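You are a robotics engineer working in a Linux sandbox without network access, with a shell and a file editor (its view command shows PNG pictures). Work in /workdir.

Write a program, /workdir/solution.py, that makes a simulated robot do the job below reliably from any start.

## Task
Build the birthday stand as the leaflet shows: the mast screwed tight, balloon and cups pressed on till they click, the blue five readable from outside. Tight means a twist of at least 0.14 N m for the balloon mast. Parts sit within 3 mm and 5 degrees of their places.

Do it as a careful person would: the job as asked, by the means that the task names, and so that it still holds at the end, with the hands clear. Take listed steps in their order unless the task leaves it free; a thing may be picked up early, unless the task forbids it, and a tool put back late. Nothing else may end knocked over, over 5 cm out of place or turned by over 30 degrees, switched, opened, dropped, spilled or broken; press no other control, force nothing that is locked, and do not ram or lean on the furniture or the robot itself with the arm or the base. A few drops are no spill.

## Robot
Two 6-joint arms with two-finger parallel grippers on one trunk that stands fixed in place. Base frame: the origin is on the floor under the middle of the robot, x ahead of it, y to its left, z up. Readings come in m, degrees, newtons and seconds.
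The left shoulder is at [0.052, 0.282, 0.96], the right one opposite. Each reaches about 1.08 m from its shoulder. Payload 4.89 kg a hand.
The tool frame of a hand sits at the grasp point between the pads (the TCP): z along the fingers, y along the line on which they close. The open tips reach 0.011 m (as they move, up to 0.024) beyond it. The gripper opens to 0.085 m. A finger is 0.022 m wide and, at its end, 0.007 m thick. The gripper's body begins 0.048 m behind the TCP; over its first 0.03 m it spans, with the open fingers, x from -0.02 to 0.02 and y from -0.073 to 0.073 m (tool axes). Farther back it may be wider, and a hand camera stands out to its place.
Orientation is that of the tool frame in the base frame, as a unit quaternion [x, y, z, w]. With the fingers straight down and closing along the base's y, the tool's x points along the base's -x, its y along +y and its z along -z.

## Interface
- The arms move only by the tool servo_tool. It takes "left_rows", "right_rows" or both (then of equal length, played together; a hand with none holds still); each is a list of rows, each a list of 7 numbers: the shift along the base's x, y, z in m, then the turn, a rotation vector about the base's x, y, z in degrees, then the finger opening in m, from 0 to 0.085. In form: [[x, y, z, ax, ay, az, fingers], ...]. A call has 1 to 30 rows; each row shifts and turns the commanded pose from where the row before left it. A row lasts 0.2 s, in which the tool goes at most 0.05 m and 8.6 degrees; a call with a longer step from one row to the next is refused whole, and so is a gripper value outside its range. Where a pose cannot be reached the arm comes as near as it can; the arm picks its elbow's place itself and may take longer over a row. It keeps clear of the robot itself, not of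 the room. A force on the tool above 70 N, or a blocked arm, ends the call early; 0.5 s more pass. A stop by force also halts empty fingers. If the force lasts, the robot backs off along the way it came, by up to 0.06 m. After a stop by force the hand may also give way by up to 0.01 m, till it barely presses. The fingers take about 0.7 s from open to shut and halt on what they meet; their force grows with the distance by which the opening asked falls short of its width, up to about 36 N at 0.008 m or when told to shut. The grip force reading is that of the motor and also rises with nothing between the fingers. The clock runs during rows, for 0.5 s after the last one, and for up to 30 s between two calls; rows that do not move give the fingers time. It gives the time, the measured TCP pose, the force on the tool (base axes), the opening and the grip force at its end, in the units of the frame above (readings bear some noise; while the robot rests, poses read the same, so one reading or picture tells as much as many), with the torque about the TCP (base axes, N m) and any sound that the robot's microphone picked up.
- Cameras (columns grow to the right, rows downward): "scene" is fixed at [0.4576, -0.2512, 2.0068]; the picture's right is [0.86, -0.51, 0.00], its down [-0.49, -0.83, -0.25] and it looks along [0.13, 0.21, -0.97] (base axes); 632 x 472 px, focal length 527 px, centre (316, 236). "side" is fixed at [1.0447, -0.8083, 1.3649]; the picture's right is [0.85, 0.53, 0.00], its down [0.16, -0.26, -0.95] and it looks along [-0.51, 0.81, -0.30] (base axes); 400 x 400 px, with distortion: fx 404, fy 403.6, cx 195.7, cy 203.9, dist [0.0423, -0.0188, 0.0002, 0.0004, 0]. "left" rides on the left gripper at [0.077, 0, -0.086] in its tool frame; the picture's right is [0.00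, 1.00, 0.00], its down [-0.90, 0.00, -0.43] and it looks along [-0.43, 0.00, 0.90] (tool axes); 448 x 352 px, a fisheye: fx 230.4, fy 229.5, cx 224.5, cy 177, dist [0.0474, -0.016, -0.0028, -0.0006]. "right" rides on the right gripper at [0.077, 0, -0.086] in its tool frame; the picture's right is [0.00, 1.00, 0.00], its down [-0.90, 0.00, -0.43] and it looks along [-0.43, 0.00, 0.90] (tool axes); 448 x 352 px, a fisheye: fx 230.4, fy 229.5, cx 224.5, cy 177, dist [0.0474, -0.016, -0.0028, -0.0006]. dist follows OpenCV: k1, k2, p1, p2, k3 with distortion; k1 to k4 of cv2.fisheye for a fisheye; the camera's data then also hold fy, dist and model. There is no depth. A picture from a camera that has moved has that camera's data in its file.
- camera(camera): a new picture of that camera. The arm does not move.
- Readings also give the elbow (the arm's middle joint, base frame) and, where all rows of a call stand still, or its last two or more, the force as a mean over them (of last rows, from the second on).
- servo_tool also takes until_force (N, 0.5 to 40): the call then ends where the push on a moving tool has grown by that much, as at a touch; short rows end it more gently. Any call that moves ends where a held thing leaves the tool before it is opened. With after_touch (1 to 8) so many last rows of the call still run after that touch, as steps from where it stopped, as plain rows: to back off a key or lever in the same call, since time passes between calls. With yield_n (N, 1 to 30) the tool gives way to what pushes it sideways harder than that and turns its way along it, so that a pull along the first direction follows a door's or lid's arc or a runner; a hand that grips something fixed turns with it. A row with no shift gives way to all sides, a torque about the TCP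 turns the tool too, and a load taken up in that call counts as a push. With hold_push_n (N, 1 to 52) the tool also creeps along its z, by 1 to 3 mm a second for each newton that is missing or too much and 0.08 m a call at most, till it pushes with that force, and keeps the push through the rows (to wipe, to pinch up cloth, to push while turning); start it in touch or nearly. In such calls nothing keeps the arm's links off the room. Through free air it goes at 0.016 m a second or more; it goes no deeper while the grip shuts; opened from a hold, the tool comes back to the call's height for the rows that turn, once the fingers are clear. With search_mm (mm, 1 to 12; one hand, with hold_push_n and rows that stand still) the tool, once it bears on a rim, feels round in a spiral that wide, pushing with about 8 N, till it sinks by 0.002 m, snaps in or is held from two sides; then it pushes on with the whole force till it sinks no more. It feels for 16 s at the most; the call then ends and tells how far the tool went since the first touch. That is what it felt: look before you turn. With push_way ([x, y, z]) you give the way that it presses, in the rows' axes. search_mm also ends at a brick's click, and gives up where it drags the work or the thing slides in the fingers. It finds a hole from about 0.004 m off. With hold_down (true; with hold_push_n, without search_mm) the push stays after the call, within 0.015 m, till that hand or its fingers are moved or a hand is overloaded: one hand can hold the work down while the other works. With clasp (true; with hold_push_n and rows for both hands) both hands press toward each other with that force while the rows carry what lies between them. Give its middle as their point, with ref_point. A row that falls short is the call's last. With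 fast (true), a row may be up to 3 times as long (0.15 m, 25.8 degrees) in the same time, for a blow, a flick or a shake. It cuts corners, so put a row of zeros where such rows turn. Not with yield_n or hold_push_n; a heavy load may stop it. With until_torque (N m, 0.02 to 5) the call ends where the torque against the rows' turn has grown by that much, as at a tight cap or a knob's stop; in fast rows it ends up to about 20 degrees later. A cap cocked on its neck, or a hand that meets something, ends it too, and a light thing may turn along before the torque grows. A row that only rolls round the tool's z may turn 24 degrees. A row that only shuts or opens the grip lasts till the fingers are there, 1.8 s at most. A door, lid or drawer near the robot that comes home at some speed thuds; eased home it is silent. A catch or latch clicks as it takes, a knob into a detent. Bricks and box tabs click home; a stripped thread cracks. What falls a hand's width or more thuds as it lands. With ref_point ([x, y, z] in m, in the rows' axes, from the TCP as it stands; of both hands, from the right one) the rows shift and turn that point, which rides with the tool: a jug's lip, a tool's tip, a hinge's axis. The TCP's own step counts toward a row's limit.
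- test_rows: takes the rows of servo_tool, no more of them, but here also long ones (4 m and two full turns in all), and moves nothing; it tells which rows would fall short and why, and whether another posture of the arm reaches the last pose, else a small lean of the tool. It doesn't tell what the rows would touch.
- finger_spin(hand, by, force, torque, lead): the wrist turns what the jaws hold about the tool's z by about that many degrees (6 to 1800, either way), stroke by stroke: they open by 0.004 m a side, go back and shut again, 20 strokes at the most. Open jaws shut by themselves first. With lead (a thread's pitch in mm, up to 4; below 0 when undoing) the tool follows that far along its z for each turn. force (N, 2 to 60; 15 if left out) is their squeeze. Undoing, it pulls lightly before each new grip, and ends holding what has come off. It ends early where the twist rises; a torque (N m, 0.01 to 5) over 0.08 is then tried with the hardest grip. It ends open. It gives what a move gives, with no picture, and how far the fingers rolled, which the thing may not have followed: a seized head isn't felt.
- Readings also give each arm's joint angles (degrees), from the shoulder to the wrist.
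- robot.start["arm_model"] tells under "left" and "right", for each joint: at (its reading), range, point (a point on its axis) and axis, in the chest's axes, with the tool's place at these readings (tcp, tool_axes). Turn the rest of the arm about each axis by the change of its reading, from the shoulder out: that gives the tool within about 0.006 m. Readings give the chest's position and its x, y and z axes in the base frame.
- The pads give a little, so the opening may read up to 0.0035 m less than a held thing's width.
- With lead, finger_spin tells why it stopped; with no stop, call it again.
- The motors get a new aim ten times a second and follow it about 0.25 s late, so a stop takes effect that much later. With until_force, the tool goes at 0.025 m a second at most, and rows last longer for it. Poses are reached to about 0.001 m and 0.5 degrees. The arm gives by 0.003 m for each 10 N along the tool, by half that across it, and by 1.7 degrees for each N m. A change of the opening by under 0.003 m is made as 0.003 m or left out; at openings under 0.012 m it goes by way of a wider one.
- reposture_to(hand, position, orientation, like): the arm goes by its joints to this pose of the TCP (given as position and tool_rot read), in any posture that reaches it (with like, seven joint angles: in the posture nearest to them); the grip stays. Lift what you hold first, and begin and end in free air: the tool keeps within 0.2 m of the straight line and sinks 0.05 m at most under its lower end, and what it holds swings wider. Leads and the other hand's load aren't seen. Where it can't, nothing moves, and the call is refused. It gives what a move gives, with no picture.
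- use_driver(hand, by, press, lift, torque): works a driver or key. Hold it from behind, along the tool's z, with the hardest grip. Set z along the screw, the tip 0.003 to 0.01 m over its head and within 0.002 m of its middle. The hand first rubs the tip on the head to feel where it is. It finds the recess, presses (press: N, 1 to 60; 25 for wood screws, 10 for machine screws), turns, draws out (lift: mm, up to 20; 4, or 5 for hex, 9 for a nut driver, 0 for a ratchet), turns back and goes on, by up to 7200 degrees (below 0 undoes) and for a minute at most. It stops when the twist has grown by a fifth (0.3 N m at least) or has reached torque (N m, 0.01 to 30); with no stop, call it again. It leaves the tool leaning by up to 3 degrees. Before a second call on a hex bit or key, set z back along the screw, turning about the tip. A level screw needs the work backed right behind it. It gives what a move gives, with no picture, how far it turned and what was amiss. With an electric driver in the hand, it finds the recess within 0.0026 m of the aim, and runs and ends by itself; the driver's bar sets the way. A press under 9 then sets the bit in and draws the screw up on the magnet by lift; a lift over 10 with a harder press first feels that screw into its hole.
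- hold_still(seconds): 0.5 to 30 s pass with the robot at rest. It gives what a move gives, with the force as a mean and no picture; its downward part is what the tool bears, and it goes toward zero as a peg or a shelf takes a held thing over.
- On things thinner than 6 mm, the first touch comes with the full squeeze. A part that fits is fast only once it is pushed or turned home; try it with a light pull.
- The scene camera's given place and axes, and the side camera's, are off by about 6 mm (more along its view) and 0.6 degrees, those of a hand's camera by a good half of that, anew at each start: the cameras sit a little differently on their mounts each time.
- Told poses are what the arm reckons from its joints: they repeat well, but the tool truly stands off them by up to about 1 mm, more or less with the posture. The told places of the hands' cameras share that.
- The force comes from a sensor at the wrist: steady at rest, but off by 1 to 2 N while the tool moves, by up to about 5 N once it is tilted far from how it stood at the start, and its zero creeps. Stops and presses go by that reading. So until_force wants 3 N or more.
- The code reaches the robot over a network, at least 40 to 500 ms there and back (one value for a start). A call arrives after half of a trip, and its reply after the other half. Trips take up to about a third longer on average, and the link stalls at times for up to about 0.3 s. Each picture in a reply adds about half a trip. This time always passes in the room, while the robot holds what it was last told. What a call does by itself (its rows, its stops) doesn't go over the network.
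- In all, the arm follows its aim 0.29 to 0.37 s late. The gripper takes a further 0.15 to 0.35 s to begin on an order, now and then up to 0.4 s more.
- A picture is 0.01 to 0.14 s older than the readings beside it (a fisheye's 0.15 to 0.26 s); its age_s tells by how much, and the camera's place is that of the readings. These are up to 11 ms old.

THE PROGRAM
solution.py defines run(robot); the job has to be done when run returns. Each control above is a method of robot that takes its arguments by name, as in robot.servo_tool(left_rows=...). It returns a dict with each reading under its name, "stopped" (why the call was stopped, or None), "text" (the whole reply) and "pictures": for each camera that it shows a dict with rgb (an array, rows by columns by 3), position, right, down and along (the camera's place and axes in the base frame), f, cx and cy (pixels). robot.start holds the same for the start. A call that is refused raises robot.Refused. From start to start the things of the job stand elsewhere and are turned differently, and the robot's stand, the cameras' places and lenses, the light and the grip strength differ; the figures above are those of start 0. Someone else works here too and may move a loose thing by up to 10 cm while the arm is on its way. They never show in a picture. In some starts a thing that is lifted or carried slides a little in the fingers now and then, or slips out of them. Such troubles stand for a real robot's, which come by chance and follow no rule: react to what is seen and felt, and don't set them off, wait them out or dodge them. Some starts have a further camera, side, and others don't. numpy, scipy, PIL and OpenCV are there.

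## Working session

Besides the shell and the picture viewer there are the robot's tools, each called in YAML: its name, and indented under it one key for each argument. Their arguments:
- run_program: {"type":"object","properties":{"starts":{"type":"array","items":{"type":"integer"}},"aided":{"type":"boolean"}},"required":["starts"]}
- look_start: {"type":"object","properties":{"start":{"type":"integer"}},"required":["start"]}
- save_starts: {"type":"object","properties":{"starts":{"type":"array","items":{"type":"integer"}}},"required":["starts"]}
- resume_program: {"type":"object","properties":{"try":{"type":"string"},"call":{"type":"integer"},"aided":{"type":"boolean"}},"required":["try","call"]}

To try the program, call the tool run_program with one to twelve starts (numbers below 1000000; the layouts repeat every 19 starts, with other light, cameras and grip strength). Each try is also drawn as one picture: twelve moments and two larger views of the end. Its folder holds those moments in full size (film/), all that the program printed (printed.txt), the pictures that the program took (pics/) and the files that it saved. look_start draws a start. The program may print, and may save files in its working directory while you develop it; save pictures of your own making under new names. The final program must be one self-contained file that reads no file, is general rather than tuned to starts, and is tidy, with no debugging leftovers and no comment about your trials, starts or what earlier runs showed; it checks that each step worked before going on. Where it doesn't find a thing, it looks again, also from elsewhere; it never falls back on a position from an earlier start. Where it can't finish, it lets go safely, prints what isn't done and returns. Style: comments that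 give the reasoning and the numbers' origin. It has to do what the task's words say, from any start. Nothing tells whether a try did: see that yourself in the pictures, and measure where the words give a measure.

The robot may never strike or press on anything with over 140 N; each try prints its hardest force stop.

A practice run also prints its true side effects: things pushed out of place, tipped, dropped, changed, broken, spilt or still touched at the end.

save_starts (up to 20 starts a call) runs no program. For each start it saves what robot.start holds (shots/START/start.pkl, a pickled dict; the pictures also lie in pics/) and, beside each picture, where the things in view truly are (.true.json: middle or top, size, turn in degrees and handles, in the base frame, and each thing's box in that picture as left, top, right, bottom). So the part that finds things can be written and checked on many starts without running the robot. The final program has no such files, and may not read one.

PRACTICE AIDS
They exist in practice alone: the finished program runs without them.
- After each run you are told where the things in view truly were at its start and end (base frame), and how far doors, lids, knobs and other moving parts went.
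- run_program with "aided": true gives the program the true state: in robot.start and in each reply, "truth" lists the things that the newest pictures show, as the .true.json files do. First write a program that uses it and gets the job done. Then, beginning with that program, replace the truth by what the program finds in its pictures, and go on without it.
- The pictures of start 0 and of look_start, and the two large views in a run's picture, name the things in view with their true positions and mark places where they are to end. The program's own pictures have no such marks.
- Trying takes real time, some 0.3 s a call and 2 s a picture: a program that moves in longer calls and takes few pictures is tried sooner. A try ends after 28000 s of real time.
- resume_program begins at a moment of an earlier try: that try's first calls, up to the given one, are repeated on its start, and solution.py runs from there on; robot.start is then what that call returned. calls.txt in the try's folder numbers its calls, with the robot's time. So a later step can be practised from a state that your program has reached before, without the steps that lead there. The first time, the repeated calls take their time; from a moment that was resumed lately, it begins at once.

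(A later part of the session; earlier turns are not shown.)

```bash
cd /workdir; cat src/f_table.py src/g_arms.py
```

```text
# ---------------------------------------------------------------------------------------------
# What is known of the table
# ---------------------------------------------------------------------------------------------

LEAST_SCORE = 0.42                          # real parts overlap their outline by 0.5 to 0.9, stray patches by less
LEAST_FIT = 0.35                            # share of an outline that lies on edges when the fit is right
FRONT_OF_ROBOT = 0.26                       # nearer than this, pictures show the robot's own frame


class Table:
    """The stand, the leaflet, the racks and the parts, as last seen."""

    def __init__(self, level):
        self.level = level
        self.stand = None                   # pose of the middle of its top
        self.leaflet = None
        self.racks = {}
        self.loose = []
        self.mounted = []                   # in the stand's frame
        self.others = []                    # further solids that a plan has to keep clear of
        self.phantoms = []                  # seen from afar, but not there on a closer look
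        self.shunned = []                   # tool poses at which the present step has failed
        self.emptied = []                   # points from which parts were taken

    def set_level(self, level):
        """Corrects the table's height. What was placed by the old one has to be seen anew."""
        self.leaflet.pose = pose((level - self.level) * UP) @ self.leaflet.pose
        self.level, self.racks, self.loose = level, {}, []

    def ground(self, kind, p):
        """The height on which a part at about this pose rests, and how deep that is in a rack's hole."""
        middle = carry(p, kind.middle)
        if kind.grips and self.on_stand(middle):
            return self.level + STAND_HEIGHT, 0.0
        if kind.grips and any(rack.blocks()[0].distance(np.r_[middle[:2], self.level + 0.01]) < 0
                              for rack in self.racks.values()):
            sunk = RACK_HOLE if p[2, 2] > 0.9 else 0.0
            return self.level + RACK_HEIGHT - sunk, sunk
        return self.level, 0.0

    def without(self, *parts):
        """The same record, short of some loose or mounted parts."""
        rest = copy.copy(self)
        rest.loose, rest.mounted = ([p for p in group if p not in parts] for group in (self.loose, self.mounted))
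        return rest

    def beside(self, blocks):
        """The same record with some more solids in it."""
        more = copy.copy(self)
        more.others = blocks
        return more

    def of_kind(self, kind):
        return [part for part in self.loose if part.kind is kind]

    def on_stand(self, point):
        return length((point - origin(self.stand))[:2]) < STAND_RADIUS

    def inland(self, points):
        """How far points lie inside the area that is sure to be table, because things stood all round it."""
        marks = ([block.corners() for block in self.boards()] + [carry(self.leaflet.pose, [[-0.2, 0, 0], [0.2, 0, 0]])]
                 + [point[None] for point in self.emptied])
        edges = ConvexHull(np.concatenate(marks)[:, :2]).equations
        return -(points[..., :2] @ edges[:, :2].T + edges[:, 2]).max(-1)

    def parts(self):
        """Loose and mounted parts in the base frame."""
        return self.loose + [part.moved(self.stand) for part in self.mounted]

    def boards(self):
        """The flat things that parts stand in, over which the fingertips have to work closely."""
        return ([drum(STAND_RADIUS / MM, -STAND_HEIGHT / MM, 0).at(self.stand)]
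                + [block for rack in self.racks.values() for block in rack.blocks()])

    def obstacles(self):
        """All else to keep clear of. What only the scene camera has placed is given more room."""
        return ([drum(4, 0, 12).at(self.stand)] + self.leaflet.blocks(pad=12 * MM) + self.others
                + [block for part in self.loose for block in part.blocks(pad=2 * MM)]
                + [block for part in self.mounted for block in part.blocks(self.stand)])

    def hidden(self, view, point):
        """The pixels in which something nearer may hide a thing at the point."""
        eye = origin(view.pose)
        canvas = view.hidden.copy()
        for part in self.parts():
            if length(part.middle - eye) < length(point - eye):
                view.cover(part.shape(), canvas)
        return cv2.dilate(canvas, np.ones((3, 3), np.uint8))

    def region(self, view, middle, radius):
        """The pixels that show the table within a radius of a point."""
        rows, columns = np.indices(view.size)[:, ::2, ::2]
        spots = view.on_level(np.stack([columns, rows], -1), self.level + 0.02)
        inside = (length(spots[..., :2] - middle[:2]) < radius) & (spots[..., 0] > FRONT_OF_ROBOT)
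        return cv2.resize(inside.astype(np.uint8), view.size[::-1], interpolation=cv2.INTER_NEAREST) > 0

    def fit_stand(self, view, stand, near=None, level=True):
        """Fits the stand by its empty holes and its parts, those near a point counting most.

        Gives its pose and how well the edges agree. To a camera that is not yet calibrated it need
        not seem level, nor at its height.
        """
        taken = [origin(part.pose)[:2] for part in self.mounted]
        sightings = []
        for mark in ([hole for hole in HOLES if all(length(origin(hole.pose)[:2] - spot) > 0.01 for spot in taken)]
                     + [part for part in self.mounted if part.kind is not CANDLE]):
            middle = carry(stand, mark.middle)
            weight = 1.0 if near is None else 0.25 + 2 * np.exp(-length(middle - near) / 0.04)
            sightings.append(Sighting(view, mark, self.without(mark).hidden(view, middle), weight))
        free = 1e-4 if level else 1.0
        step, quality = fit_edges(sightings, lambda step: [stand @ nudge(step)] * len(sightings),
                                  np.array([2, 2, 5 * free, 15 * free, 15 * free, 15]) * 1e-3, 7)
        return stand @ nudge(step), quality

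    def track_stand(self, view, near=None):
        """Corrects the stand's pose if the picture shows it about where it was; tells whether it does."""
        stand, quality = self.fit_stand(view, self.stand, near)
        if quality > LEAST_FIT:
            self.stand = stand
        return quality > LEAST_FIT

    def find_stand(self, view, middle, half, heights=(0,)):
        """The stand's pose, sought afresh within `half` of a point and at these offsets in height, or None."""
        guesses = [guess_stand(view, np.r_[middle[:2], self.level + STAND_HEIGHT + h], half) for h in heights]
        fits = [self.fit_stand(view, guess, level=len(heights) == 1) for guess in guesses if guess is not None]
        stand, quality = max(fits, key=lambda fit: fit[1], default=(None, 0.0))
        return stand if quality > LEAST_FIT else None

    def find_leaflet(self, view):
        """Finds the leaflet, unless it still is where it was."""
        if self.leaflet is not None and slide(view, self.leaflet, view.hidden, 3).score > 0.45:
            return
        region = self.region(view, origin(self.stand), 0.6)
        fits = []
        for patch in detect(view, LEAFLET, view.hidden, region, self.ground, self.level, 2):
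            # Glare beside it can pull the overlap askew, so its edges choose among the headings.
            for facing in heading(patch.middle - origin(self.stand)) - 90 + np.arange(-60, 61, 10):
                guess = match(view, view.shown['leaflet'], view.hidden, LEAFLET, [turn('z', facing)],
                              patch.middle, 0.15, self.ground)
                if guess.score > 0.55:
                    fits.append(slide(view, guess, view.hidden, 20))
        self.leaflet = max((fit for fit in fits if fit.score > 0.35), key=lambda fit: fit.score, default=self.leaflet)

    def find_racks(self, view):
        """Seeks each rack under the parts that come in it, or where it last was."""
        hidden = view.cover([piece for part in self.parts() for piece in part.pieces()], view.hidden.copy())
        for kind, tenants in zip(RACKS, ((CANDLE,), (STAR, HEART))):
            seeds = [part.middle for part in self.loose if part.kind in tenants]
            seeds = [self.racks[kind].middle] if kind in self.racks else [np.median(seeds, axis=0)] if seeds else []
            for seed in seeds:
                rough = match_any_way(view, view.shown['rack'], hidden, kind, seed, self.ground)
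                if rough.score > 0.55:
                    self.racks[kind] = slide(view, rough, hidden, 4)

    def spot(self, view, kinds, middle, radius, phantoms=(), least=LEAST_SCORE):
        """The loose parts of some kinds in a region of a picture, the surest first."""
        hidden = view.cover([SHEET.at(self.leaflet.pose).skin(0.05)], view.hidden.copy())
        view.cover([piece for part in self.mounted for piece in part.pieces(self.stand)], hidden)
        hidden = cv2.dilate(hidden, np.ones((5, 5), np.uint8))
        region = self.region(view, middle, radius)
        rivals = []
        for kind in kinds:
            for rough in detect(view, kind, hidden, region, self.ground, self.level, 10):
                if rough.score > 0.3:       # a real part has both the colour and the edges; glare has no edges
                    fit = slide(view, rough, hidden, 3)
                    doubts = sum(other.kind is kind and length(other.middle - fit.middle) < 25 * MM
                                 for other in phantoms)
                    rivals.append(replace(fit, score=np.sqrt(rough.score * fit.score) * 0.6 ** doubts))
        found, claimed = [], np.zeros(view.size, np.uint8)
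        for part in sorted(rivals, key=lambda part: -part.score):      # kinds of like colour: the better fit wins
            own = view.cover(part.pieces(), np.zeros(view.size, np.uint8))
            if part.score > least and (own & claimed).sum() < 0.5 * own.sum():
                found.append(part)
                claimed |= own
        return found

    def note(self, found, wanted):
        """Takes in newly seen parts. Those seen earlier stay until more of their kind are known than there are."""
        earlier = [old for old in self.loose if all(length((old.middle - new.middle)[:2]) > 20 * MM for new in found)]
        self.loose = [part for kind, count in wanted.items()
                      for part in [part for part in found + earlier if part.kind is kind][:count]]


# ---------------------------------------------------------------------------------------------
# Moving the arms
# ---------------------------------------------------------------------------------------------

# Swung outward and high, the arms hide nothing on the table from the scene camera.
PARKED = np.array([-30.0, -15, 75, 60, 90, 0])
# How far a point of the arm or hand moves at most for a turn of each joint, m per radian.
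LEVERS = np.array([0.9, 0.9, 0.6, 0.35, 0.25, 0.11])
TRANSIT_GAP = 14 * MM                       # room kept on a long move, where the arm lags and cuts corners
TRANSIT_HEIGHT = 70 * MM                    # clears loose parts even where someone has moved them
CARRYING_HEIGHT = 42 * MM                   # a load only clears the cups, so that it has not far to fall


def stride(a, b):
    return np.radians(np.abs(a - b)) @ LEVERS


def between(a, b, count):
    """Poses evenly along the straight way from a to b, both included."""
    share = np.linspace(0, 1, count)[:, None]
    spin = Rotation.from_matrix(b[:3, :3] @ a[:3, :3].T).as_rotvec()
    return pose(origin(a) + share * (origin(b) - origin(a)), Rotation.from_rotvec(share * spin).as_matrix() @ a[:3, :3])


def steps_through(poses):
    """The shifts and rotation vectors that lead from each pose to the next."""
    spins = Rotation.from_matrix((poses[1:] @ inverse(poses[:-1]))[:, :3, :3]).as_rotvec(degrees=True)
    return np.c_[np.diff(origin(poses), axis=0), spins]


def leg(hand, a, b, count):
    """Postures from a to b in even joint steps, bent so that the TCP goes straight if the arm can follow that."""
    def straightened(count):
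        tools = arm_at(hand, np.linspace(a, b, count))[0]
        return joints_for(hand, pose(np.linspace(*origin(tools[[0, -1]]), count), tools[:, :3, :3]))

    q, slack = straightened(24)
    if slack[1:-1].min() > 0 and np.abs(np.diff([a, *q, b], axis=0)).max() < 20:
        return straightened(count)[0]
    return np.linspace(a, b, count)


def arm_blocks(hand, q, opening):
    tool, rods = arm_at(hand, q)
    return [rod(*r) for r in rods] + [block.at(tool) for block in gripper_blocks(opening)]


class Shape:
    """One arm as padded points, with its fingers at each of the openings and perhaps a load."""

    def __init__(self, hand, openings, load=None):
        self.hand, self.loaded = hand, load is not None
        points, pads = zip(*(gripper_points(round(opening, 3)) for opening in openings))
        if load is not None:
            points, pads = (*points, carry(load.pose, load.kind.skin)), (*pads, np.zeros(len(load.kind.skin)))
        self.points, unique = np.unique(np.concatenate(points), axis=0, return_index=True)
        self.pads = np.concatenate(pads)[unique]

    def at(self, q):
        tool, rods = arm_at(self.hand, q)
        share = np.linspace(0, 1, 8)[:, None]
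        links = [a[..., None, :] + share * (b - a)[..., None, :] for a, b, _ in rods]
        return (np.concatenate([carry(tool, self.points)] + links, -2),
                np.r_[self.pads, np.repeat([radius for _, _, radius in rods], len(share))])


def leg_is_clear(shape, a, b, blocks, table, first, last):
    """Whether a leg keeps its distance from things and, with a load, stays over the table."""
    q = leg(shape.hand, a, b, int(stride(a, b) / 0.022) + 2)
    points, pads = shape.at(q)
    hand = points[:, :len(shape.points)]
    gone = np.r_[0, np.cumsum(length(np.diff(hand, axis=0)).mean(1))]
    demands = [(hand[..., 2].min(1) - table.level, CARRYING_HEIGHT if shape.loaded else TRANSIT_HEIGHT, 0.5),
               ((points[..., 2] - pads).min(1) - table.level, TRANSIT_GAP, 0.1),
               (gaps(points, pads, blocks), TRANSIT_GAP, 0.1)]
    if shape.loaded:
        demands.append((table.inland(origin(arm_at(shape.hand, q)[0])), -0.03, 0.0))
    for room, wanted, slope in demands:
        # An end of the route may lie closer to things than a long move should; the demand grows from there.
        need = np.full(len(q), wanted)
        if first:
            need = np.minimum(need, room[0] - 1.5 * MM + slope * np.maximum(gone - 0.02, 0))
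        if last:
            need = np.minimum(need, room[-1] - 1.5 * MM + slope * np.maximum(gone[-1] - gone - 0.02, 0))
        if (room < need).any():
            return False
    return True


def waypoints(hand, start, goal):
    """Postures that a route may pass: over and behind its ends, and scattered about the direct way."""
    random, stops, tools = np.random.default_rng(0), [PARKED], []
    for end, other in ((start, goal), (goal, start)):
        tool = arm_at(hand, end)[0]
        ways = [UP * h for h in (0.015, 0.03, 0.06, 0.1, 0.15, 0.22)] + [-z_axis(tool) * h for h in (0.04, 0.09)]
        tools += list(pose(ways) @ tool)
        raised = [end - lift * np.array([0, 1, 0, 1, 0, 0]) for lift in (10, 20, 30)]
        stops += raised + [np.r_[r[:3], other[3:]] for r in raised]
    direct = leg(hand, start, goal, 60)
    tools += list(pose(random.uniform([-0.1, -0.1, 0], [0.1, 0.1, 0.08], (60, 3))) @ arm_at(hand, direct)[0])
    q, slack = joints_for(hand, np.array(tools))
    scatter = random.normal(size=(60, 6)) * [20, 10, 15, 20, 20, 40] - [0, 15, 0, 15, 0, 0]
    return list(np.clip([*stops, *q[slack > 0], *(direct + scatter)], JOINT_LOW, JOINT_HIGH))


def find_route(shape, start, goal, blocks, table):
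    """Joint postures to pass on the way to the goal: the shortest chain of clear legs, and with a load a low one."""
    nodes = [start, goal] + waypoints(shape.hand, start, goal)
    heights = origin(arm_at(shape.hand, np.array(nodes))[0])[:, 2]
    tolls = 0.1 + 6 * shape.loaded * np.maximum(heights - heights[:2].max(), 0)    # a stop costs as long as 0.1 m
    queue, reached = [(0.0, 0.0, [0])], set()
    while queue:
        _, cost, path = heapq.heappop(queue)
        here = nodes[path[-1]]
        if path[-1] in reached or (len(path) > 1 and not leg_is_clear(shape, nodes[path[-2]], here, blocks, table,
                                                                      len(path) == 2, here is goal)):
            continue
        if here is goal:
            return [nodes[i] for i in path[1:]]
        reached.add(path[-1])
        for i in set(range(len(nodes))) - reached:
            further = cost + stride(here, nodes[i]) + tolls[i]
            heapq.heappush(queue, (further + stride(nodes[i], goal), further, path + [i]))
    return None


class Arms:
    """The robot's controls in terms of poses, with what each hand was last told and holds."""

    def __init__(self, robot):
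        self.robot = robot
        self.reading = robot.start
        self.order = {hand: min(self.width(hand), 0.085) for hand in HANDS}
        self.load = dict.fromkeys(HANDS)
        self.heard = []
        self.unloaded = 0.0

    def tool(self, hand):
        return pose(self.reading[hand + '_position'], Rotation.from_quat(self.reading[hand + '_tool_rot']).as_matrix())

    def joints(self, hand):
        q = joints_for(hand, self.tool(hand))[0]
        q[5] += 360 * round((self.reading[hand + '_joint angles'][-1] - q[5]) / 360)    # the wrist may be wound further
        return q

    def width(self, hand):
        return self.reading[hand + '_gripper_width']

    def force(self, hand):
        return np.array(self.reading[hand + '_force'])

    def bearing(self, hand):
        """The upward force on a hand once it has come to rest."""
        self.rest(hand, 3)
        return self.force(hand)[2]

    def blocks(self, hand):
        return arm_blocks(hand, self.joints(hand), self.width(hand))

    def call(self, control, **arguments):
        try:
            self.reading = getattr(self.robot, control)(**arguments)
        except self.robot.Refused as refusal:
            raise Setback(f'{control} was refused: {refusal}') from refusal
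        self.heard.append(str(self.reading.get('heard')))
        return self.reading

    def clicked(self):
        return any(word in sound for sound in self.heard for word in ('snap', 'click'))

    def play(self, hand, steps, **options):
        """Runs rows (shift and rotation vector); tells whether they ran to their end."""
        rows = [[*map(float, step), float(self.order[hand])] for step in steps]
        for first in range(0, len(rows), 30):
            if self.call('servo_tool', **{hand + '_rows': rows[first:first + 30]}, **options)['stopped']:
                return False
        return True

    def rest(self, hand, rows=2, **options):
        return self.play(hand, np.zeros((rows, 6)), **options)

    def set_fingers(self, hand, opening):
        self.order[hand] = opening
        self.rest(hand, 1)

    def follow(self, hand, path, pace, **options):
        """Follows path(count), a list of poses, with as few rows as the pace (m a row) allows."""
        count = 2
        while True:
            rows = steps_through(path(count))
            excess = max(length(rows[:, :3]).max() / pace, length(rows[:, 3:]).max() / 8.3)    # a row may turn 8.6 degrees
            if excess <= 1:
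                return self.play(hand, rows, **options)
            count = max(count + 1, int((count - 1) * min(excess, 4)) + 1)

    def line(self, hand, goal, pace=0.02, **options):
        here = self.tool(hand)
        return self.follow(hand, lambda count: between(here, goal, count), pace, **options)

    def shift(self, hand, way, pace=0.02, **options):
        return self.line(hand, pose(way) @ self.tool(hand), pace, **options)

    def travel(self, hand, goal, table):
        """Moves to the joint posture `goal`, round what is on the table and round the other arm."""
        start = self.joints(hand)
        if stride(start, goal) > 2 * MM:
            shape = Shape(hand, [self.width(hand)], self.load[hand])
            blocks = table.boards() + table.obstacles() if table.leaflet else []
            route = find_route(shape, start, goal, blocks + self.blocks(OTHER[hand]), table)
            if route is None:
                raise Setback(f'no clear way for the {hand} arm')
            pace = 0.025 if shape.loaded else 0.045         # a part that slips out at speed skids a long way
            for stop in route:
                here = self.joints(hand)
                if not self.follow(hand, lambda count: arm_at(hand, leg(hand, here, stop, count))[0], pace):
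                    raise Setback(f'the {hand} arm was stopped on its way: {self.reading["stopped"]}')
```

```bash
cd /workdir; cat src/h_plan.py
```

```text
# ---------------------------------------------------------------------------------------------
# Choosing grips, hand-overs and viewpoints. Costs are on one scale, where 1 is a mild drawback.
# ---------------------------------------------------------------------------------------------

BACK_OFF = 55 * MM                          # the straight way into and out of a grip
LIFT = 30 * MM                              # takes any part out of its hole in a rack
SHOVE = 35 * MM                             # makes room beside a part for an open finger and its links
HOVER = 32 * MM                             # this far over its seat, a held part leaves the seat in view
MARGINS = {20 * MM: 0.0, 10 * MM: 0.7}      # by how much the open fingers exceed the part, and the cost
RELEASE = 10 * MM                           # by how much they open to let go
HAND_OVER_COST = 4.0
SHIFTING_COST = 12.0                        # of taking a part only to lay it where it can be taken properly

COMPASS = turn('z', np.arange(0, 360, 30))
ATTITUDES = np.concatenate([COMPASS] + [(COMPASS[:, None] @ turn('y', lean) @ COMPASS).reshape(-1, 4, 4)
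                                        for lean in (20, 40, 60, 80)]) @ DOWN


@dataclass
class Option:
    """A pose for a hand, with what it costs."""
    cost: float
    hand: str
    tool: np.ndarray = None
    opening: float = 0.0
    grip: Grip = None


def cheapest(options):
    return min(options, key=lambda option: option.cost)


def backed(tool, distance):
    return tool @ pose((0, 0, -distance))


def raised(tool, height):
    return pose(height * UP) @ tool


def tilt(tool):
    return angle(z_axis(tool), -UP)


def hovering(tool, kind):
    """From the tool's pose with a part at home, its pose for a look at both the part and the seat."""
    away = 15 * MM * unit(tool[..., :3, 0] * [1, 1, 0])
    return pose((kind.entry - kind.seat + HOVER) * UP - away) @ tool


def strain(hand, tools):
    """The cost of the postures alone: infinite out of reach, and rising toward the joints' limits."""
    slack = joints_for(hand, tools)[1]
    return np.where(slack > 0, (tilt(tools) / 45) ** 2 + 1.5 * ramp(slack, 20, 0) ** 2, np.inf)


def aversion(tools, table):
    """The cost of going about a thing in nearly the way that has just failed."""
    return sum(2 * ramp(swing(tools, failed), 50, 0) * (length(origin(tools - failed)) < 0.1) for failed in table.shunned)


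def crowding(shape, tools, table, wanted=15 * MM):
    """The cost of how near the arm comes to things; infinite if it may touch them."""
    points, pads = shape.at(joints_for(shape.hand, tools)[0])
    beside = gaps(points, pads, table.obstacles(), wanted)
    below = np.minimum(gaps(points, pads, table.boards(), wanted), (points[..., 2] - pads).min(-1) - table.level)
    cost = 4 * ramp(beside, wanted, 0) ** 2 + ramp(below, wanted / 4, 0)
    return np.where((beside > wanted / 15) & (below > wanted / 30), cost, np.inf)


def best_way(shape, ways, table):
    """Of several ways, each a stack of poses that begins with the grip, the cheapest as an Option."""
    costs = strain(shape.hand, ways).max(-1) + aversion(ways[:, 0], table)
    best = Option(np.inf, shape.hand)
    for index in np.argsort(costs):
        if costs[index] >= best.cost:
            break
        cost = costs[index] + crowding(shape, ways[index], table).max()
        if cost < best.cost:
            best = Option(cost, shape.hand, ways[index, 0])
    return best


def nearest(tools, tool):
    """Of like poses, those within 20 degrees of an earlier choice, if there is one."""
    return tools if tool is None else tools[swing(tools, tool) < max(20, swing(tools, tool).min() + 1)]


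def way_to_take(table, part, hand, grip, like=None):
    tools = nearest(part.pose @ part.kind.twins @ grip.approach, like)
    tools = tools[tilt(tools) < 62]
    best = Option(np.inf, hand)
    if not len(tools) or (grip.skew and part.pose[2, 2] > 0.5):
        return best
    ways = np.stack([backed(tools, d) for d in np.linspace(0, BACK_OFF, 4)] + [raised(tools, LIFT)], 1)
    for margin, penalty in MARGINS.items():
        opening = grip.width + margin + 32 * MM * np.tan(np.radians(abs(grip.skew)))    # a slanting pad is 32 mm long
        if best.cost > penalty + strain(hand, ways).max(-1).min():
            found = best_way(Shape(hand, [grip.width, opening]), ways, table.without(part))
            best = cheapest([best, Option(found.cost + penalty + grip.cost, hand, found.tool, opening, grip)])
    return best


def way_to_place(table, goal, hand, held, width, like=None):
    """How a hand sets a part home, given the part's pose in the tool frame."""
    kind = goal.kind
    tools = nearest(table.stand @ goal.pose @ kind.twins @ inverse(held), like)
    if tilt(tools[0]) > kind.lean + (0 if like is None else 8):     # a measured hold is never quite the planned one
        return Option(np.inf, hand)
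    ways = np.stack([tools, backed(tools, BACK_OFF / 2), backed(tools, BACK_OFF),
                     raised(tools, kind.entry - kind.seat + 5 * MM), hovering(tools, kind)], 1)
    return best_way(Shape(hand, [width, width + RELEASE]), ways, table)


def ways_to_place(table, goal, hand):
    """For each grip that serves to place the part, how the hand would do it; the cheapest first."""
    options = []
    for grip in goal.kind.grips:
        way = way_to_place(table, goal, hand, inverse(grip.tool), grip.width)
        options.append(Option(way.cost + grip.cost, hand, way.tool, grip=grip))
    return sorted((option for option in options if option.cost < np.inf), key=lambda option: option.cost)


def way_to_press(table, goal, hand):
    """How the shut fingertips come down on top of a part at its place; leaning, they touch with an edge."""
    turns = ANY_WAY if goal.kind.round else turn('z', [0, 180])     # the tips' width goes along a figure's top
    tips = np.array([turn('x', lean) @ pose((0, 5.5 * MM * np.sign(lean), 0)) for lean in range(-30, 31, 10)])
    top = table.stand @ goal.pose @ pose(goal.kind.skin[:, 2].max() * UP)
    tools = backed((top @ turns[:, None] @ tips).reshape(-1, 4, 4) @ DOWN, fingertip(0))
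    return best_way(Shape(hand, [0]), np.stack([tools, raised(tools, LIFT)], 1), table.without(goal))


def way_to_shove(table, part):
    """How shut fingertips push a part into the open: an Option for where they come down, and their shift."""
    rest, skin = table.without(part), carry(part.pose, part.kind.skin)
    best, best_shift = Option(np.inf, HANDS[0]), None
    for ahead in circle(1, 16):
        room = gaps(skin + np.linspace(0, SHOVE, 4)[:, None, None] * ahead + 3 * MM * UP, 0,
                    rest.boards() + rest.obstacles(), 0.06)
        if room.min() < min(room[0], 0) - MM:
            continue
        gain = 100 * room[-1] + 100 * min(table.inland(part.middle + SHOVE * ahead), 0.04)
        offsets = (skin - part.middle) * [1, 1, 0]
        behind = -(offsets @ ahead)[length(np.cross(offsets, ahead)) < 12 * MM].min()
        tips = np.r_[(part.middle - (behind + 18 * MM) * ahead)[:2], skin[:, 2].min() + 8 * MM]
        tools = backed(pose(tips) @ ATTITUDES[tilt(ATTITUDES) < 45], fingertip(0))
        shift = (SHOVE + 10 * MM) * ahead
        for shape in (Shape(hand, [0]) for hand in HANDS):
            way = best_way(shape, np.stack([tools, raised(tools, LIFT)], 1), table)
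            if way.cost - gain < best.cost and crowding(shape, pose(shift) @ way.tool, rest) < np.inf:
                best, best_shift = Option(way.cost - gain, way.hand, way.tool), shift
    return best, best_shift


def way_to_put_down(table, hand, load, width):
    """How a hand lays its load on the table, at a free spot near the stand."""
    kind, middle = load.kind, origin(table.stand)
    spots = np.concatenate([circle(radius, 24) for radius in (0.16, 0.2, 0.25)]) + middle - STAND_HEIGHT * UP
    room = (gaps(spots[:, None], kind.radius, table.boards() + table.obstacles(), 0.05)
            + np.minimum(table.inland(spots), 0.04) - 0.1 * length(spots - middle))
    rests = [resting(kind, turn('z', a) @ rest, spots[room.argmax()], table.ground).pose
             for rest in kind.rests[:2] for a in range(0, 360, 30)]
    tools = (np.array(rests)[:, None] @ kind.twins @ inverse(load.pose)).reshape(-1, 4, 4)
    tools = raised(tools[tilt(tools) < 62], 3 * MM)
    return best_way(Shape(hand, [width, width + RELEASE]), np.stack([tools, raised(tools, LIFT), backed(tools, BACK_OFF)], 1), table)


def way_to_pass(table, giver, load, width, grip):
    """Where two hands meet so that the taker gets `grip` on the giver's load: an Option for each, or None."""
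    taker, opening = OTHER[giver], grip.width + 16 * MM
    shapes = Shape(giver, [width, width + RELEASE], load), Shape(taker, [grip.width, opening])
    # First the grippers alone: the taker comes in, then the giver opens and draws back.
    relative = load.pose @ load.kind.twins @ grip.tool
    giving = [block.at(pose((0, 0, -d))) for w, d in ((width, 0), (width + RELEASE, 0), (width + RELEASE, 0.02))
              for block in gripper_blocks(w)]
    room = np.min([gaps(carry(backed(relative, d), shapes[1].points), shapes[1].pads, giving, 0.01)
                   for d in (0, 0.02)], axis=0)
    chosen = np.argsort(-room)[:4]
    chosen = chosen[room[chosen] > 2 * MM]
    if not len(chosen):
        return None
    # Then the arms, low and well inland, so that a part that slips out stays on the table.
    spots = origin(table.stand) + np.concatenate([np.r_[[h * UP], circle(0.08, 6, h), circle(0.16, 10, h)]
                                                  for h in (0.05, 0.1, 0.16, 0.22)])
    risks = 10 * (spots[:, 2] - table.level) + 3 * ramp(table.inland(spots), 0.1, 0)
    risks[gaps(spots[:, None], 0, table.obstacles(), 0.1) < 0.08] = np.inf
    gives = (pose(spots)[:, None] @ ATTITUDES).reshape(-1, 4, 4)
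    costs = (strain(giver, gives) + strain(giver, backed(gives, BACK_OFF))) / 2 + np.repeat(risks, len(ATTITUDES))
    gives, costs = gives[costs < np.inf], costs[costs < np.inf]
    takes = gives[:, None] @ relative[chosen]
    costs = (costs[:, None] + np.maximum(strain(taker, takes), strain(taker, backed(takes, BACK_OFF)))
             + 2 * ramp(room[chosen], 0.01, 0))
    for index, twin in zip(*np.unravel_index(np.argsort(costs, axis=None)[:400], costs.shape)):
        give, take = gives[index], takes[index, twin]
        if costs[index, twin] == np.inf:
            break
        if all(crowding(shape, np.array([tool, backed(tool, BACK_OFF)]), table, wanted=0.03).max() < 1
               for shape, tool in zip(shapes, (give, take))) and arms_apart(shapes, (give, take)):
            return (Option(costs[index, twin], giver, give), Option(costs[index, twin], taker, take, opening, grip))
    return None


def arms_apart(shapes, tools):
    """Whether each arm and hand keeps well off the other arm's links."""
    postures = [joints_for(shape.hand, tool)[0] for shape, tool in zip(shapes, tools)]
    return all(gaps(*shapes[a].at(postures[a]), [rod(*r) for r in arm_at(shapes[b].hand, postures[b])[1]]) > 0.025
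               for a, b in ((0, 1), (1, 0)))


def plan_hand_over(table, goal, giver, load, width, placings=None):
    """The cheapest hand-over after which the other hand can place the load: Options for both, or None."""
    for placing in (ways_to_place(table, goal, OTHER[giver]) if placings is None else placings)[:8]:
        meeting = way_to_pass(table, giver, load, width, placing.grip)
        if meeting:
            meeting[0].cost += placing.cost
            return meeting
    return None


def plan_taking(table, part, goal, hands=HANDS):
    """The best way to take a part, counting in what it then costs to get it home."""
    table = table.without(part)
    placings = {hand: ways_to_place(table, goal, hand) for hand in HANDS}
    best = Option(np.inf, hands[0])
    for placing in sorted((p for hand in hands for p in placings[hand]), key=lambda p: p.cost):
        if placing.cost < best.cost:
            way = way_to_take(table, part, placing.hand, placing.grip)
            way.cost += placing.cost - placing.grip.cost
            best = cheapest([best, way])
    if best.cost > HAND_OVER_COST + 2:
        ways = [way_to_take(table, part, hand, grip) for hand in hands for grip in part.kind.grips]
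        for way in sorted(ways, key=lambda way: way.cost):
            if way.cost + HAND_OVER_COST + 2 < best.cost:
                meeting = plan_hand_over(table, goal, way.hand, Part(part.kind, inverse(way.grip.tool)),
                                         way.grip.width, placings[OTHER[way.hand]])
                way.cost += HAND_OVER_COST + (meeting[0].cost / 2 if meeting else SHIFTING_COST)
                best = cheapest([best, way])
    return best


def looking_along(sights):
    """A measure for `viewpoint` that favours any of some directions of sight."""
    return lambda tools, sight: angle(sight[:, None], sights).min(1) / 20


def slanting(headings, dip):
    """Directions of sight, dipping below the level."""
    return (turn('z', headings) @ turn('y', dip))[..., :3, 0]


def viewpoint(table, shape, point, distance, misfit, subject=None):
    """A tool pose from which the hand's camera has a free view of a point.

    misfit(tools, sights) tells how far each falls short of the kind of view that is wanted.
    """
    attitudes = ATTITUDES[tilt(ATTITUDES) < 65]
    tools, costs = [], []
    for farther, higher in itertools.product((1, 1.25, 1.6), (0, 16)):      # the point may be higher in the picture
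        spot = origin(HAND_CAMERA @ turn('x', higher) @ pose((0, 0, farther * distance)))
        tools.append(pose(point) @ attitudes @ pose(-spot))
        costs.append(np.full(len(attitudes), 3 * (farther - 1) + higher / 32))
    tools = np.concatenate(tools)
    eyes = origin(tools @ HAND_CAMERA)
    costs = (np.concatenate(costs) + strain(shape.hand, tools) / 2 + misfit(tools, point - eyes) ** 2
             + aversion(tools, table))
    best, obstacles = Option(np.inf, shape.hand), table.without(subject).obstacles()
    for index in np.argsort(costs):
        if costs[index] >= best.cost:
            break
        cost = costs[index] + 3 * ramp(gaps(np.linspace(point, eyes[index], 16)[2:], 0, obstacles), 0.02, 0.005)
        if cost < best.cost:
            cost += crowding(shape, tools[index], table, wanted=0.04)
            best = cheapest([best, Option(cost, shape.hand, tools[index])])
    if best.tool is None:
        raise Setback(f'the {shape.hand} camera cannot get a view of {np.round(point, 2)}')
    return best.tool
```

```bash
cd /workdir; cat src/i_eyes.py
```

```text
# ---------------------------------------------------------------------------------------------
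# Looking
# ---------------------------------------------------------------------------------------------

WORK_RADIUS = 0.55                          # parts are sought this far round the stand
CLOSE = 0.17                                # from this far a hand camera has about 1.4 pixels to the mm
FROM_ABOVE = looking_along(slanting(np.arange(0, 360, 30), 65))
# Roll and lean of the tool for calibrating: rolls show up a camera's sideways error, leans that along the tool.
CALIBRATION_TURNS = ((-110, -20), (-40, 20), (30, -20), (100, 20))


class Eyes:
    """Takes pictures and keeps the table's record, with the corrections found for each camera's told pose."""

    def __init__(self, arms, table):
        self.arms, self.table = arms, table
        self.trim = dict.fromkeys(('scene', *HANDS), np.eye(4))

    def park(self, hands=HANDS):
        for hand in hands:
            self.arms.travel(hand, PARKED, self.table)

    def move(self, hand, tool):
        self.arms.travel(hand, joints_for(hand, tool)[0], self.table)

    def look(self, camera, middle):
        """A picture of the table round a point, with the robot's own arms marked as hiding it."""
        if camera in HANDS:
            self.arms.rest(camera)          # the arm is 0.37 s late and a picture up to 0.26 s old
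        view = View(self.arms.robot.camera(camera=camera)['pictures'][camera], self.trim[camera])
        for hand in HANDS:
            if hand == camera:
                view.cover([b.at(self.arms.tool(hand)).skin(15 * MM) for b in gripper_blocks(self.arms.width(hand))[:-1]])
            else:
                view.cover([b.at(STANDING, 2 * MM if camera in HANDS else 10 * MM).corners() for b in self.arms.blocks(hand)])
        view.read_colours(np.r_[middle[:2], self.table.level])
        return view

    def look_from(self, hand, point, distance, misfit=FROM_ABOVE, subject=None):
        shape = Shape(hand, [self.arms.width(hand)], self.arms.load[hand])
        table = self.table.beside(self.arms.blocks(OTHER[hand]))
        self.move(hand, viewpoint(table, shape, point, distance, misfit, subject))
        return self.look(hand, point)

    def look_across(self, hand, point, line, subject):
        """A close, slanting view of a point from either end of a level line, or from any side."""
        sides = np.arange(0, 360, 30) if line is None else heading(line) + np.array([0, 180])
        return self.look_from(hand, point, CLOSE, looking_along(slanting(sides, 48)), subject)

    def witness(self, hand, point, line, subject=None):
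        """A low view of what the other hand is doing at a point, past the fingers that close along a line."""
        self.arms.set_fingers(hand, 0.085)
        sights = slanting(heading(line) + np.array([-30, 30, 150, 210]), 32)
        return self.look_from(hand, point, 0.24, looking_along(sights), subject)

    def align(self, view, near):
        """Shifts a view so that it has the stand where the record has it, as the two arms differ by a mm or two."""
        stand, quality = self.table.fit_stand(view, self.table.stand, near)
        if quality > LEAST_FIT:
            view.pose = self.table.stand @ inverse(stand) @ view.pose

    def survey(self, wanted, sought=None):
        """Brings the record up to date from the scene camera, with both arms out of its way."""
        table = self.table
        self.park()
        # Before the stand is known, the search takes in all that both arms can reach.
        middle, half = (np.array([0.65, 0, 0]), 0.35) if table.stand is None else (origin(table.stand), 0.13)
        view = self.look('scene', middle)
        # The hand cameras place the stand better than this one, so it is only sought when it has moved.
        if table.stand is None or table.fit_stand(view, table.stand)[1] < LEAST_FIT:
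            stand = table.find_stand(view, middle, half)
            if stand is not None:
                table.stand = stand
            elif table.stand is None:
                raise Setback('the stand is not to be seen')
        table.find_leaflet(view)
        if table.leaflet is None:
            raise Setback('the leaflet is not to be seen')
        table.note(table.spot(view, wanted, origin(table.stand), WORK_RADIUS, table.phantoms), wanted)
        if len(table.of_kind(sought)) < wanted[sought]:     # it may have rolled away
            table.note(table.spot(view, [sought], origin(table.stand), 1.6 * WORK_RADIUS, table.phantoms), wanted)
        table.find_racks(view)

    def sweep(self, kind, wanted):
        """Goes over the table with the hand cameras until all parts of a kind are known."""
        for point in origin(self.table.stand) + np.r_[[[0, 0, 0]], circle(0.2, 6), circle(0.36, 10)]:
            hand = HANDS[int(point[1] < 0)]
            if len(self.table.of_kind(kind)) == wanted[kind]:
                return
            if self.table.leaflet.blocks()[0].distance(point) > 0.03 and point[0] > FRONT_OF_ROBOT:
                self.park([OTHER[hand]])
                with contextlib.suppress(Setback):          # a spot that cannot be viewed is left out
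                    view = self.look_from(hand, point, 0.3)
                    self.table.note(self.table.spot(view, wanted, point, 0.17, self.table.phantoms), wanted)

    def calibrate(self):
        """Finds the stand's true place and the errors of the hand cameras' mounts from views all round it."""
        table, shots = self.table, []
        for hand in HANDS:
            self.park([OTHER[hand]])
            outward = heading(origin(table.stand) - ARM_BASE[hand])
            for roll, lean in CALIBRATION_TURNS:
                like = turn('z', outward + roll) @ turn('y', lean) @ DOWN
                view = self.look_from(hand, origin(table.stand), 0.26, lambda tools, _: swing(tools, like) / 35)
                stand = table.find_stand(view, origin(table.stand), 0.06, np.arange(-24, 25, 8) * MM)
                if stand is not None:
                    sites = np.array([origin(hole.pose) for hole in HOLES])
                    pixels = view.project(carry(stand, sites))
                    shots.append((hand, view, sites[view.open_at(pixels)], pixels[view.open_at(pixels)]))
        if any(sum(shot[0] == hand for shot in shots) < 3 for hand in HANDS):
            raise Setback('the hand cameras lost sight of the stand')

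        def placed(x):
            return dict(zip(HANDS, map(nudge, (x[:6], x[6:12])))), table.stand @ nudge([*x[12:15], 0, 0, x[15]])

        def misses(x):
            trims, stand = placed(x)
            errors = [view.project(carry(view.pose @ inverse(view.told @ trims[hand]) @ stand, sites)) - pixels
                      for hand, view, sites, pixels in shots]
            return np.r_[np.concatenate(errors).ravel() / 0.4, x / sigmas]

        sigmas = np.array(([3.5 * MM] * 3 + [np.radians(0.4)] * 3) * 2 + [0.02] * 4)   # the mounts' stated scatter
        fit = least_squares(misses, np.zeros(16), x_scale=sigmas, loss='soft_l1')
        if np.percentile(np.abs(fit.fun), 90) > 3:
            raise Setback('the views of the stand disagree')
        trims, stand = placed(fit.x)
        self.trim.update(trims)
        table.set_level(origin(stand)[2] - STAND_HEIGHT)
        table.stand = stand
        # The scene camera is then shifted so that it has the stand in the same place.
        self.park()
        view = self.look('scene', origin(stand))
        from_afar = table.find_stand(view, origin(stand), 0.04)
        if from_afar is None:
            raise Setback('the stand has been moved')
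        self.trim['scene'] = inverse(view.told) @ pose(origin(stand - from_afar)) @ view.pose

    def refind_stand(self, hand):
        """Seeks the stand from further off, as after someone has moved it; gives the view that shows it."""
        for distance in (0.24, 0.34):
            view = self.look_from(hand, origin(self.table.stand), distance)
            if self.arms.load[hand]:
                view.cover(self.arms.load[hand].shape(self.arms.tool(hand)))
            stand = self.table.find_stand(view, origin(self.table.stand), 0.12)
            if stand is not None:
                self.table.stand = stand
                return view
        raise Setback('the stand is not where it was')

    def confirm(self, view, part, wanted):
        """Finds a part again in a close view, and gives it as seen there."""
        table = self.table
        table.loose.remove(part)
        found = table.spot(view, wanted, part.middle, 0.02 + part.kind.radius)
        if not any(new.kind is part.kind for new in found):     # where it is expected, a fainter sign will do
            found += table.spot(view, [part.kind], part.middle, part.kind.radius, least=0.8 * LEAST_SCORE)[:1]
        table.note(found, wanted)
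        found = [new for new in found if new.kind is part.kind and new in table.loose]
        if not found:
            table.phantoms.append(part)
            raise Setback(f'the {part.kind.name} is not where it was seen')
        return min(found, key=lambda new: length(new.middle - part.middle))

    def locate(self, views, part):
        """A loose part's pose from two close views, in the first of which it has been found."""
        table, kind = self.table, part.kind
        table.loose.remove(part)
        hiddens = [table.hidden(view, part.middle) for view in views]
        # It may lean, or rest on something else than was thought: the first view only fixes the
        # line of sight that it lies on, and the second says where along that line it is.
        sight = unit(part.middle - origin(views[0].pose))
        other = max((part.moved(pose(d * sight)) for d in np.arange(-30, 31, 2) * MM),
                    key=lambda guess: overlap(views[1], guess, hiddens[1]))
        fit = likelier(settle(views, part, hiddens, pose(part.middle), [2 * MM, 2 * MM, 0.5 * MM, 0.5, 0.5, 8]),
                       settle(views, other, hiddens, pose(other.middle), [2 * MM, 2 * MM, 2 * MM, 7, 7, 8]))
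        if fit.score < LEAST_FIT:
            raise Setback(f'the two views of the {kind.name} disagree')
        table.loose.append(fit)
        return fit

    def measure_load(self, hand, views):
        """Finds how the load sits between the pads, which leave it free to slide and pivot along them."""
        load, tool = self.arms.load[hand], self.arms.tool(hand)
        part = load.moved(tool)
        hiddens = [self.table.hidden(view, part.middle) for view in views]
        about = tool @ pose((0, 0, fingertip(self.arms.width(hand)) - 6 * MM))
        wobble = 2 if load.kind is BALLOON else 0.3         # flat pads square up all but a ball
        fit = likelier(settle(views, part, hiddens, about, [1.2 * MM, 0.3 * MM, 1.2 * MM, wobble, 1.5, wobble], 6),
                       settle(views, part, hiddens, about, [4 * MM, 0.3 * MM, 4 * MM, wobble, 6, wobble], 20))
        if fit.score > LEAST_FIT:
            self.arms.load[hand] = fit.moved(inverse(tool))

    def sight_seat(self, hand, goal):
        """Measures the stand and a part that hovers over its seat; tells whether the stand is where it was.

        The hand's own camera sees both along nearly one line, so that its errors cancel, but it cannot
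        tell how far along that line the part has slid. The other hand's camera looks on from the side.
        """
        table, tool = self.table, self.arms.tool(hand)
        part, seat = self.arms.load[hand].moved(tool), origin(table.stand @ goal.pose)
        side = self.witness(OTHER[hand], carry(part.pose, 15 * MM * UP), tool[:3, 1])
        own = self.look(hand, origin(table.stand))
        table.loose.append(part)            # for the moment, as something that hides the stand
        in_place = table.track_stand(own, seat)
        if in_place:
            self.align(side, seat)
        table.loose.remove(part)
        self.measure_load(hand, [own, side])
        return in_place

    def seen_home(self, views, goal):
        """Whether pictures show a part at its place rather than higher up, askew or not at all."""
        home = goal.moved(self.table.stand)
        hiddens = [self.table.without(goal).hidden(view, home.middle) for view in views]
        fit = likelier(settle(views, home, hiddens, home.pose, [0.6 * MM, 0.6 * MM, 0.6 * MM, 1, 1, 1], 4),
                       settle(views, home, hiddens, home.pose, [0.6 * MM, 0.6 * MM, 5 * MM, 3, 3, 2], 14))
        return (fit.score > LEAST_FIT and length(fit.middle - home.middle) < 3 * MM
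                and angle(z_axis(fit.pose), UP) < 5)

    def inspect(self, hand, goal):
        """Looks at a part that a hand has just let go of, with both hands' cameras; tells whether it is home."""
        table = self.table
        own = self.look(hand, origin(table.stand))
        if not table.track_stand(own, origin(table.stand @ goal.pose)):
            own = self.refind_stand(hand)
        middle = goal.moved(table.stand).middle
        side = self.witness(OTHER[hand], middle, self.arms.tool(hand)[:3, 1], goal)
        self.align(side, middle)
        return self.seen_home([own, side], goal)

    def seen_reversed(self, hand, goal):
        """Whether a mounted figure, seen face on, plainly shows its back to the outside."""
        table = self.table
        home = table.stand @ goal.pose
        view = self.look_across(hand, carry(home, goal.kind.middle), home[:3, 1], goal)
        table.track_stand(view, origin(home))
        hiddens = [table.without(goal).hidden(view, origin(home))]
        fits = [settle([view], Part(goal.kind, p), hiddens, p, [MM, MM, MM, 1, 1, 2], 6)
                for p in table.stand @ goal.pose @ turn('z', [0, 180])]
        return likelier(*fits) is fits[1]
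```

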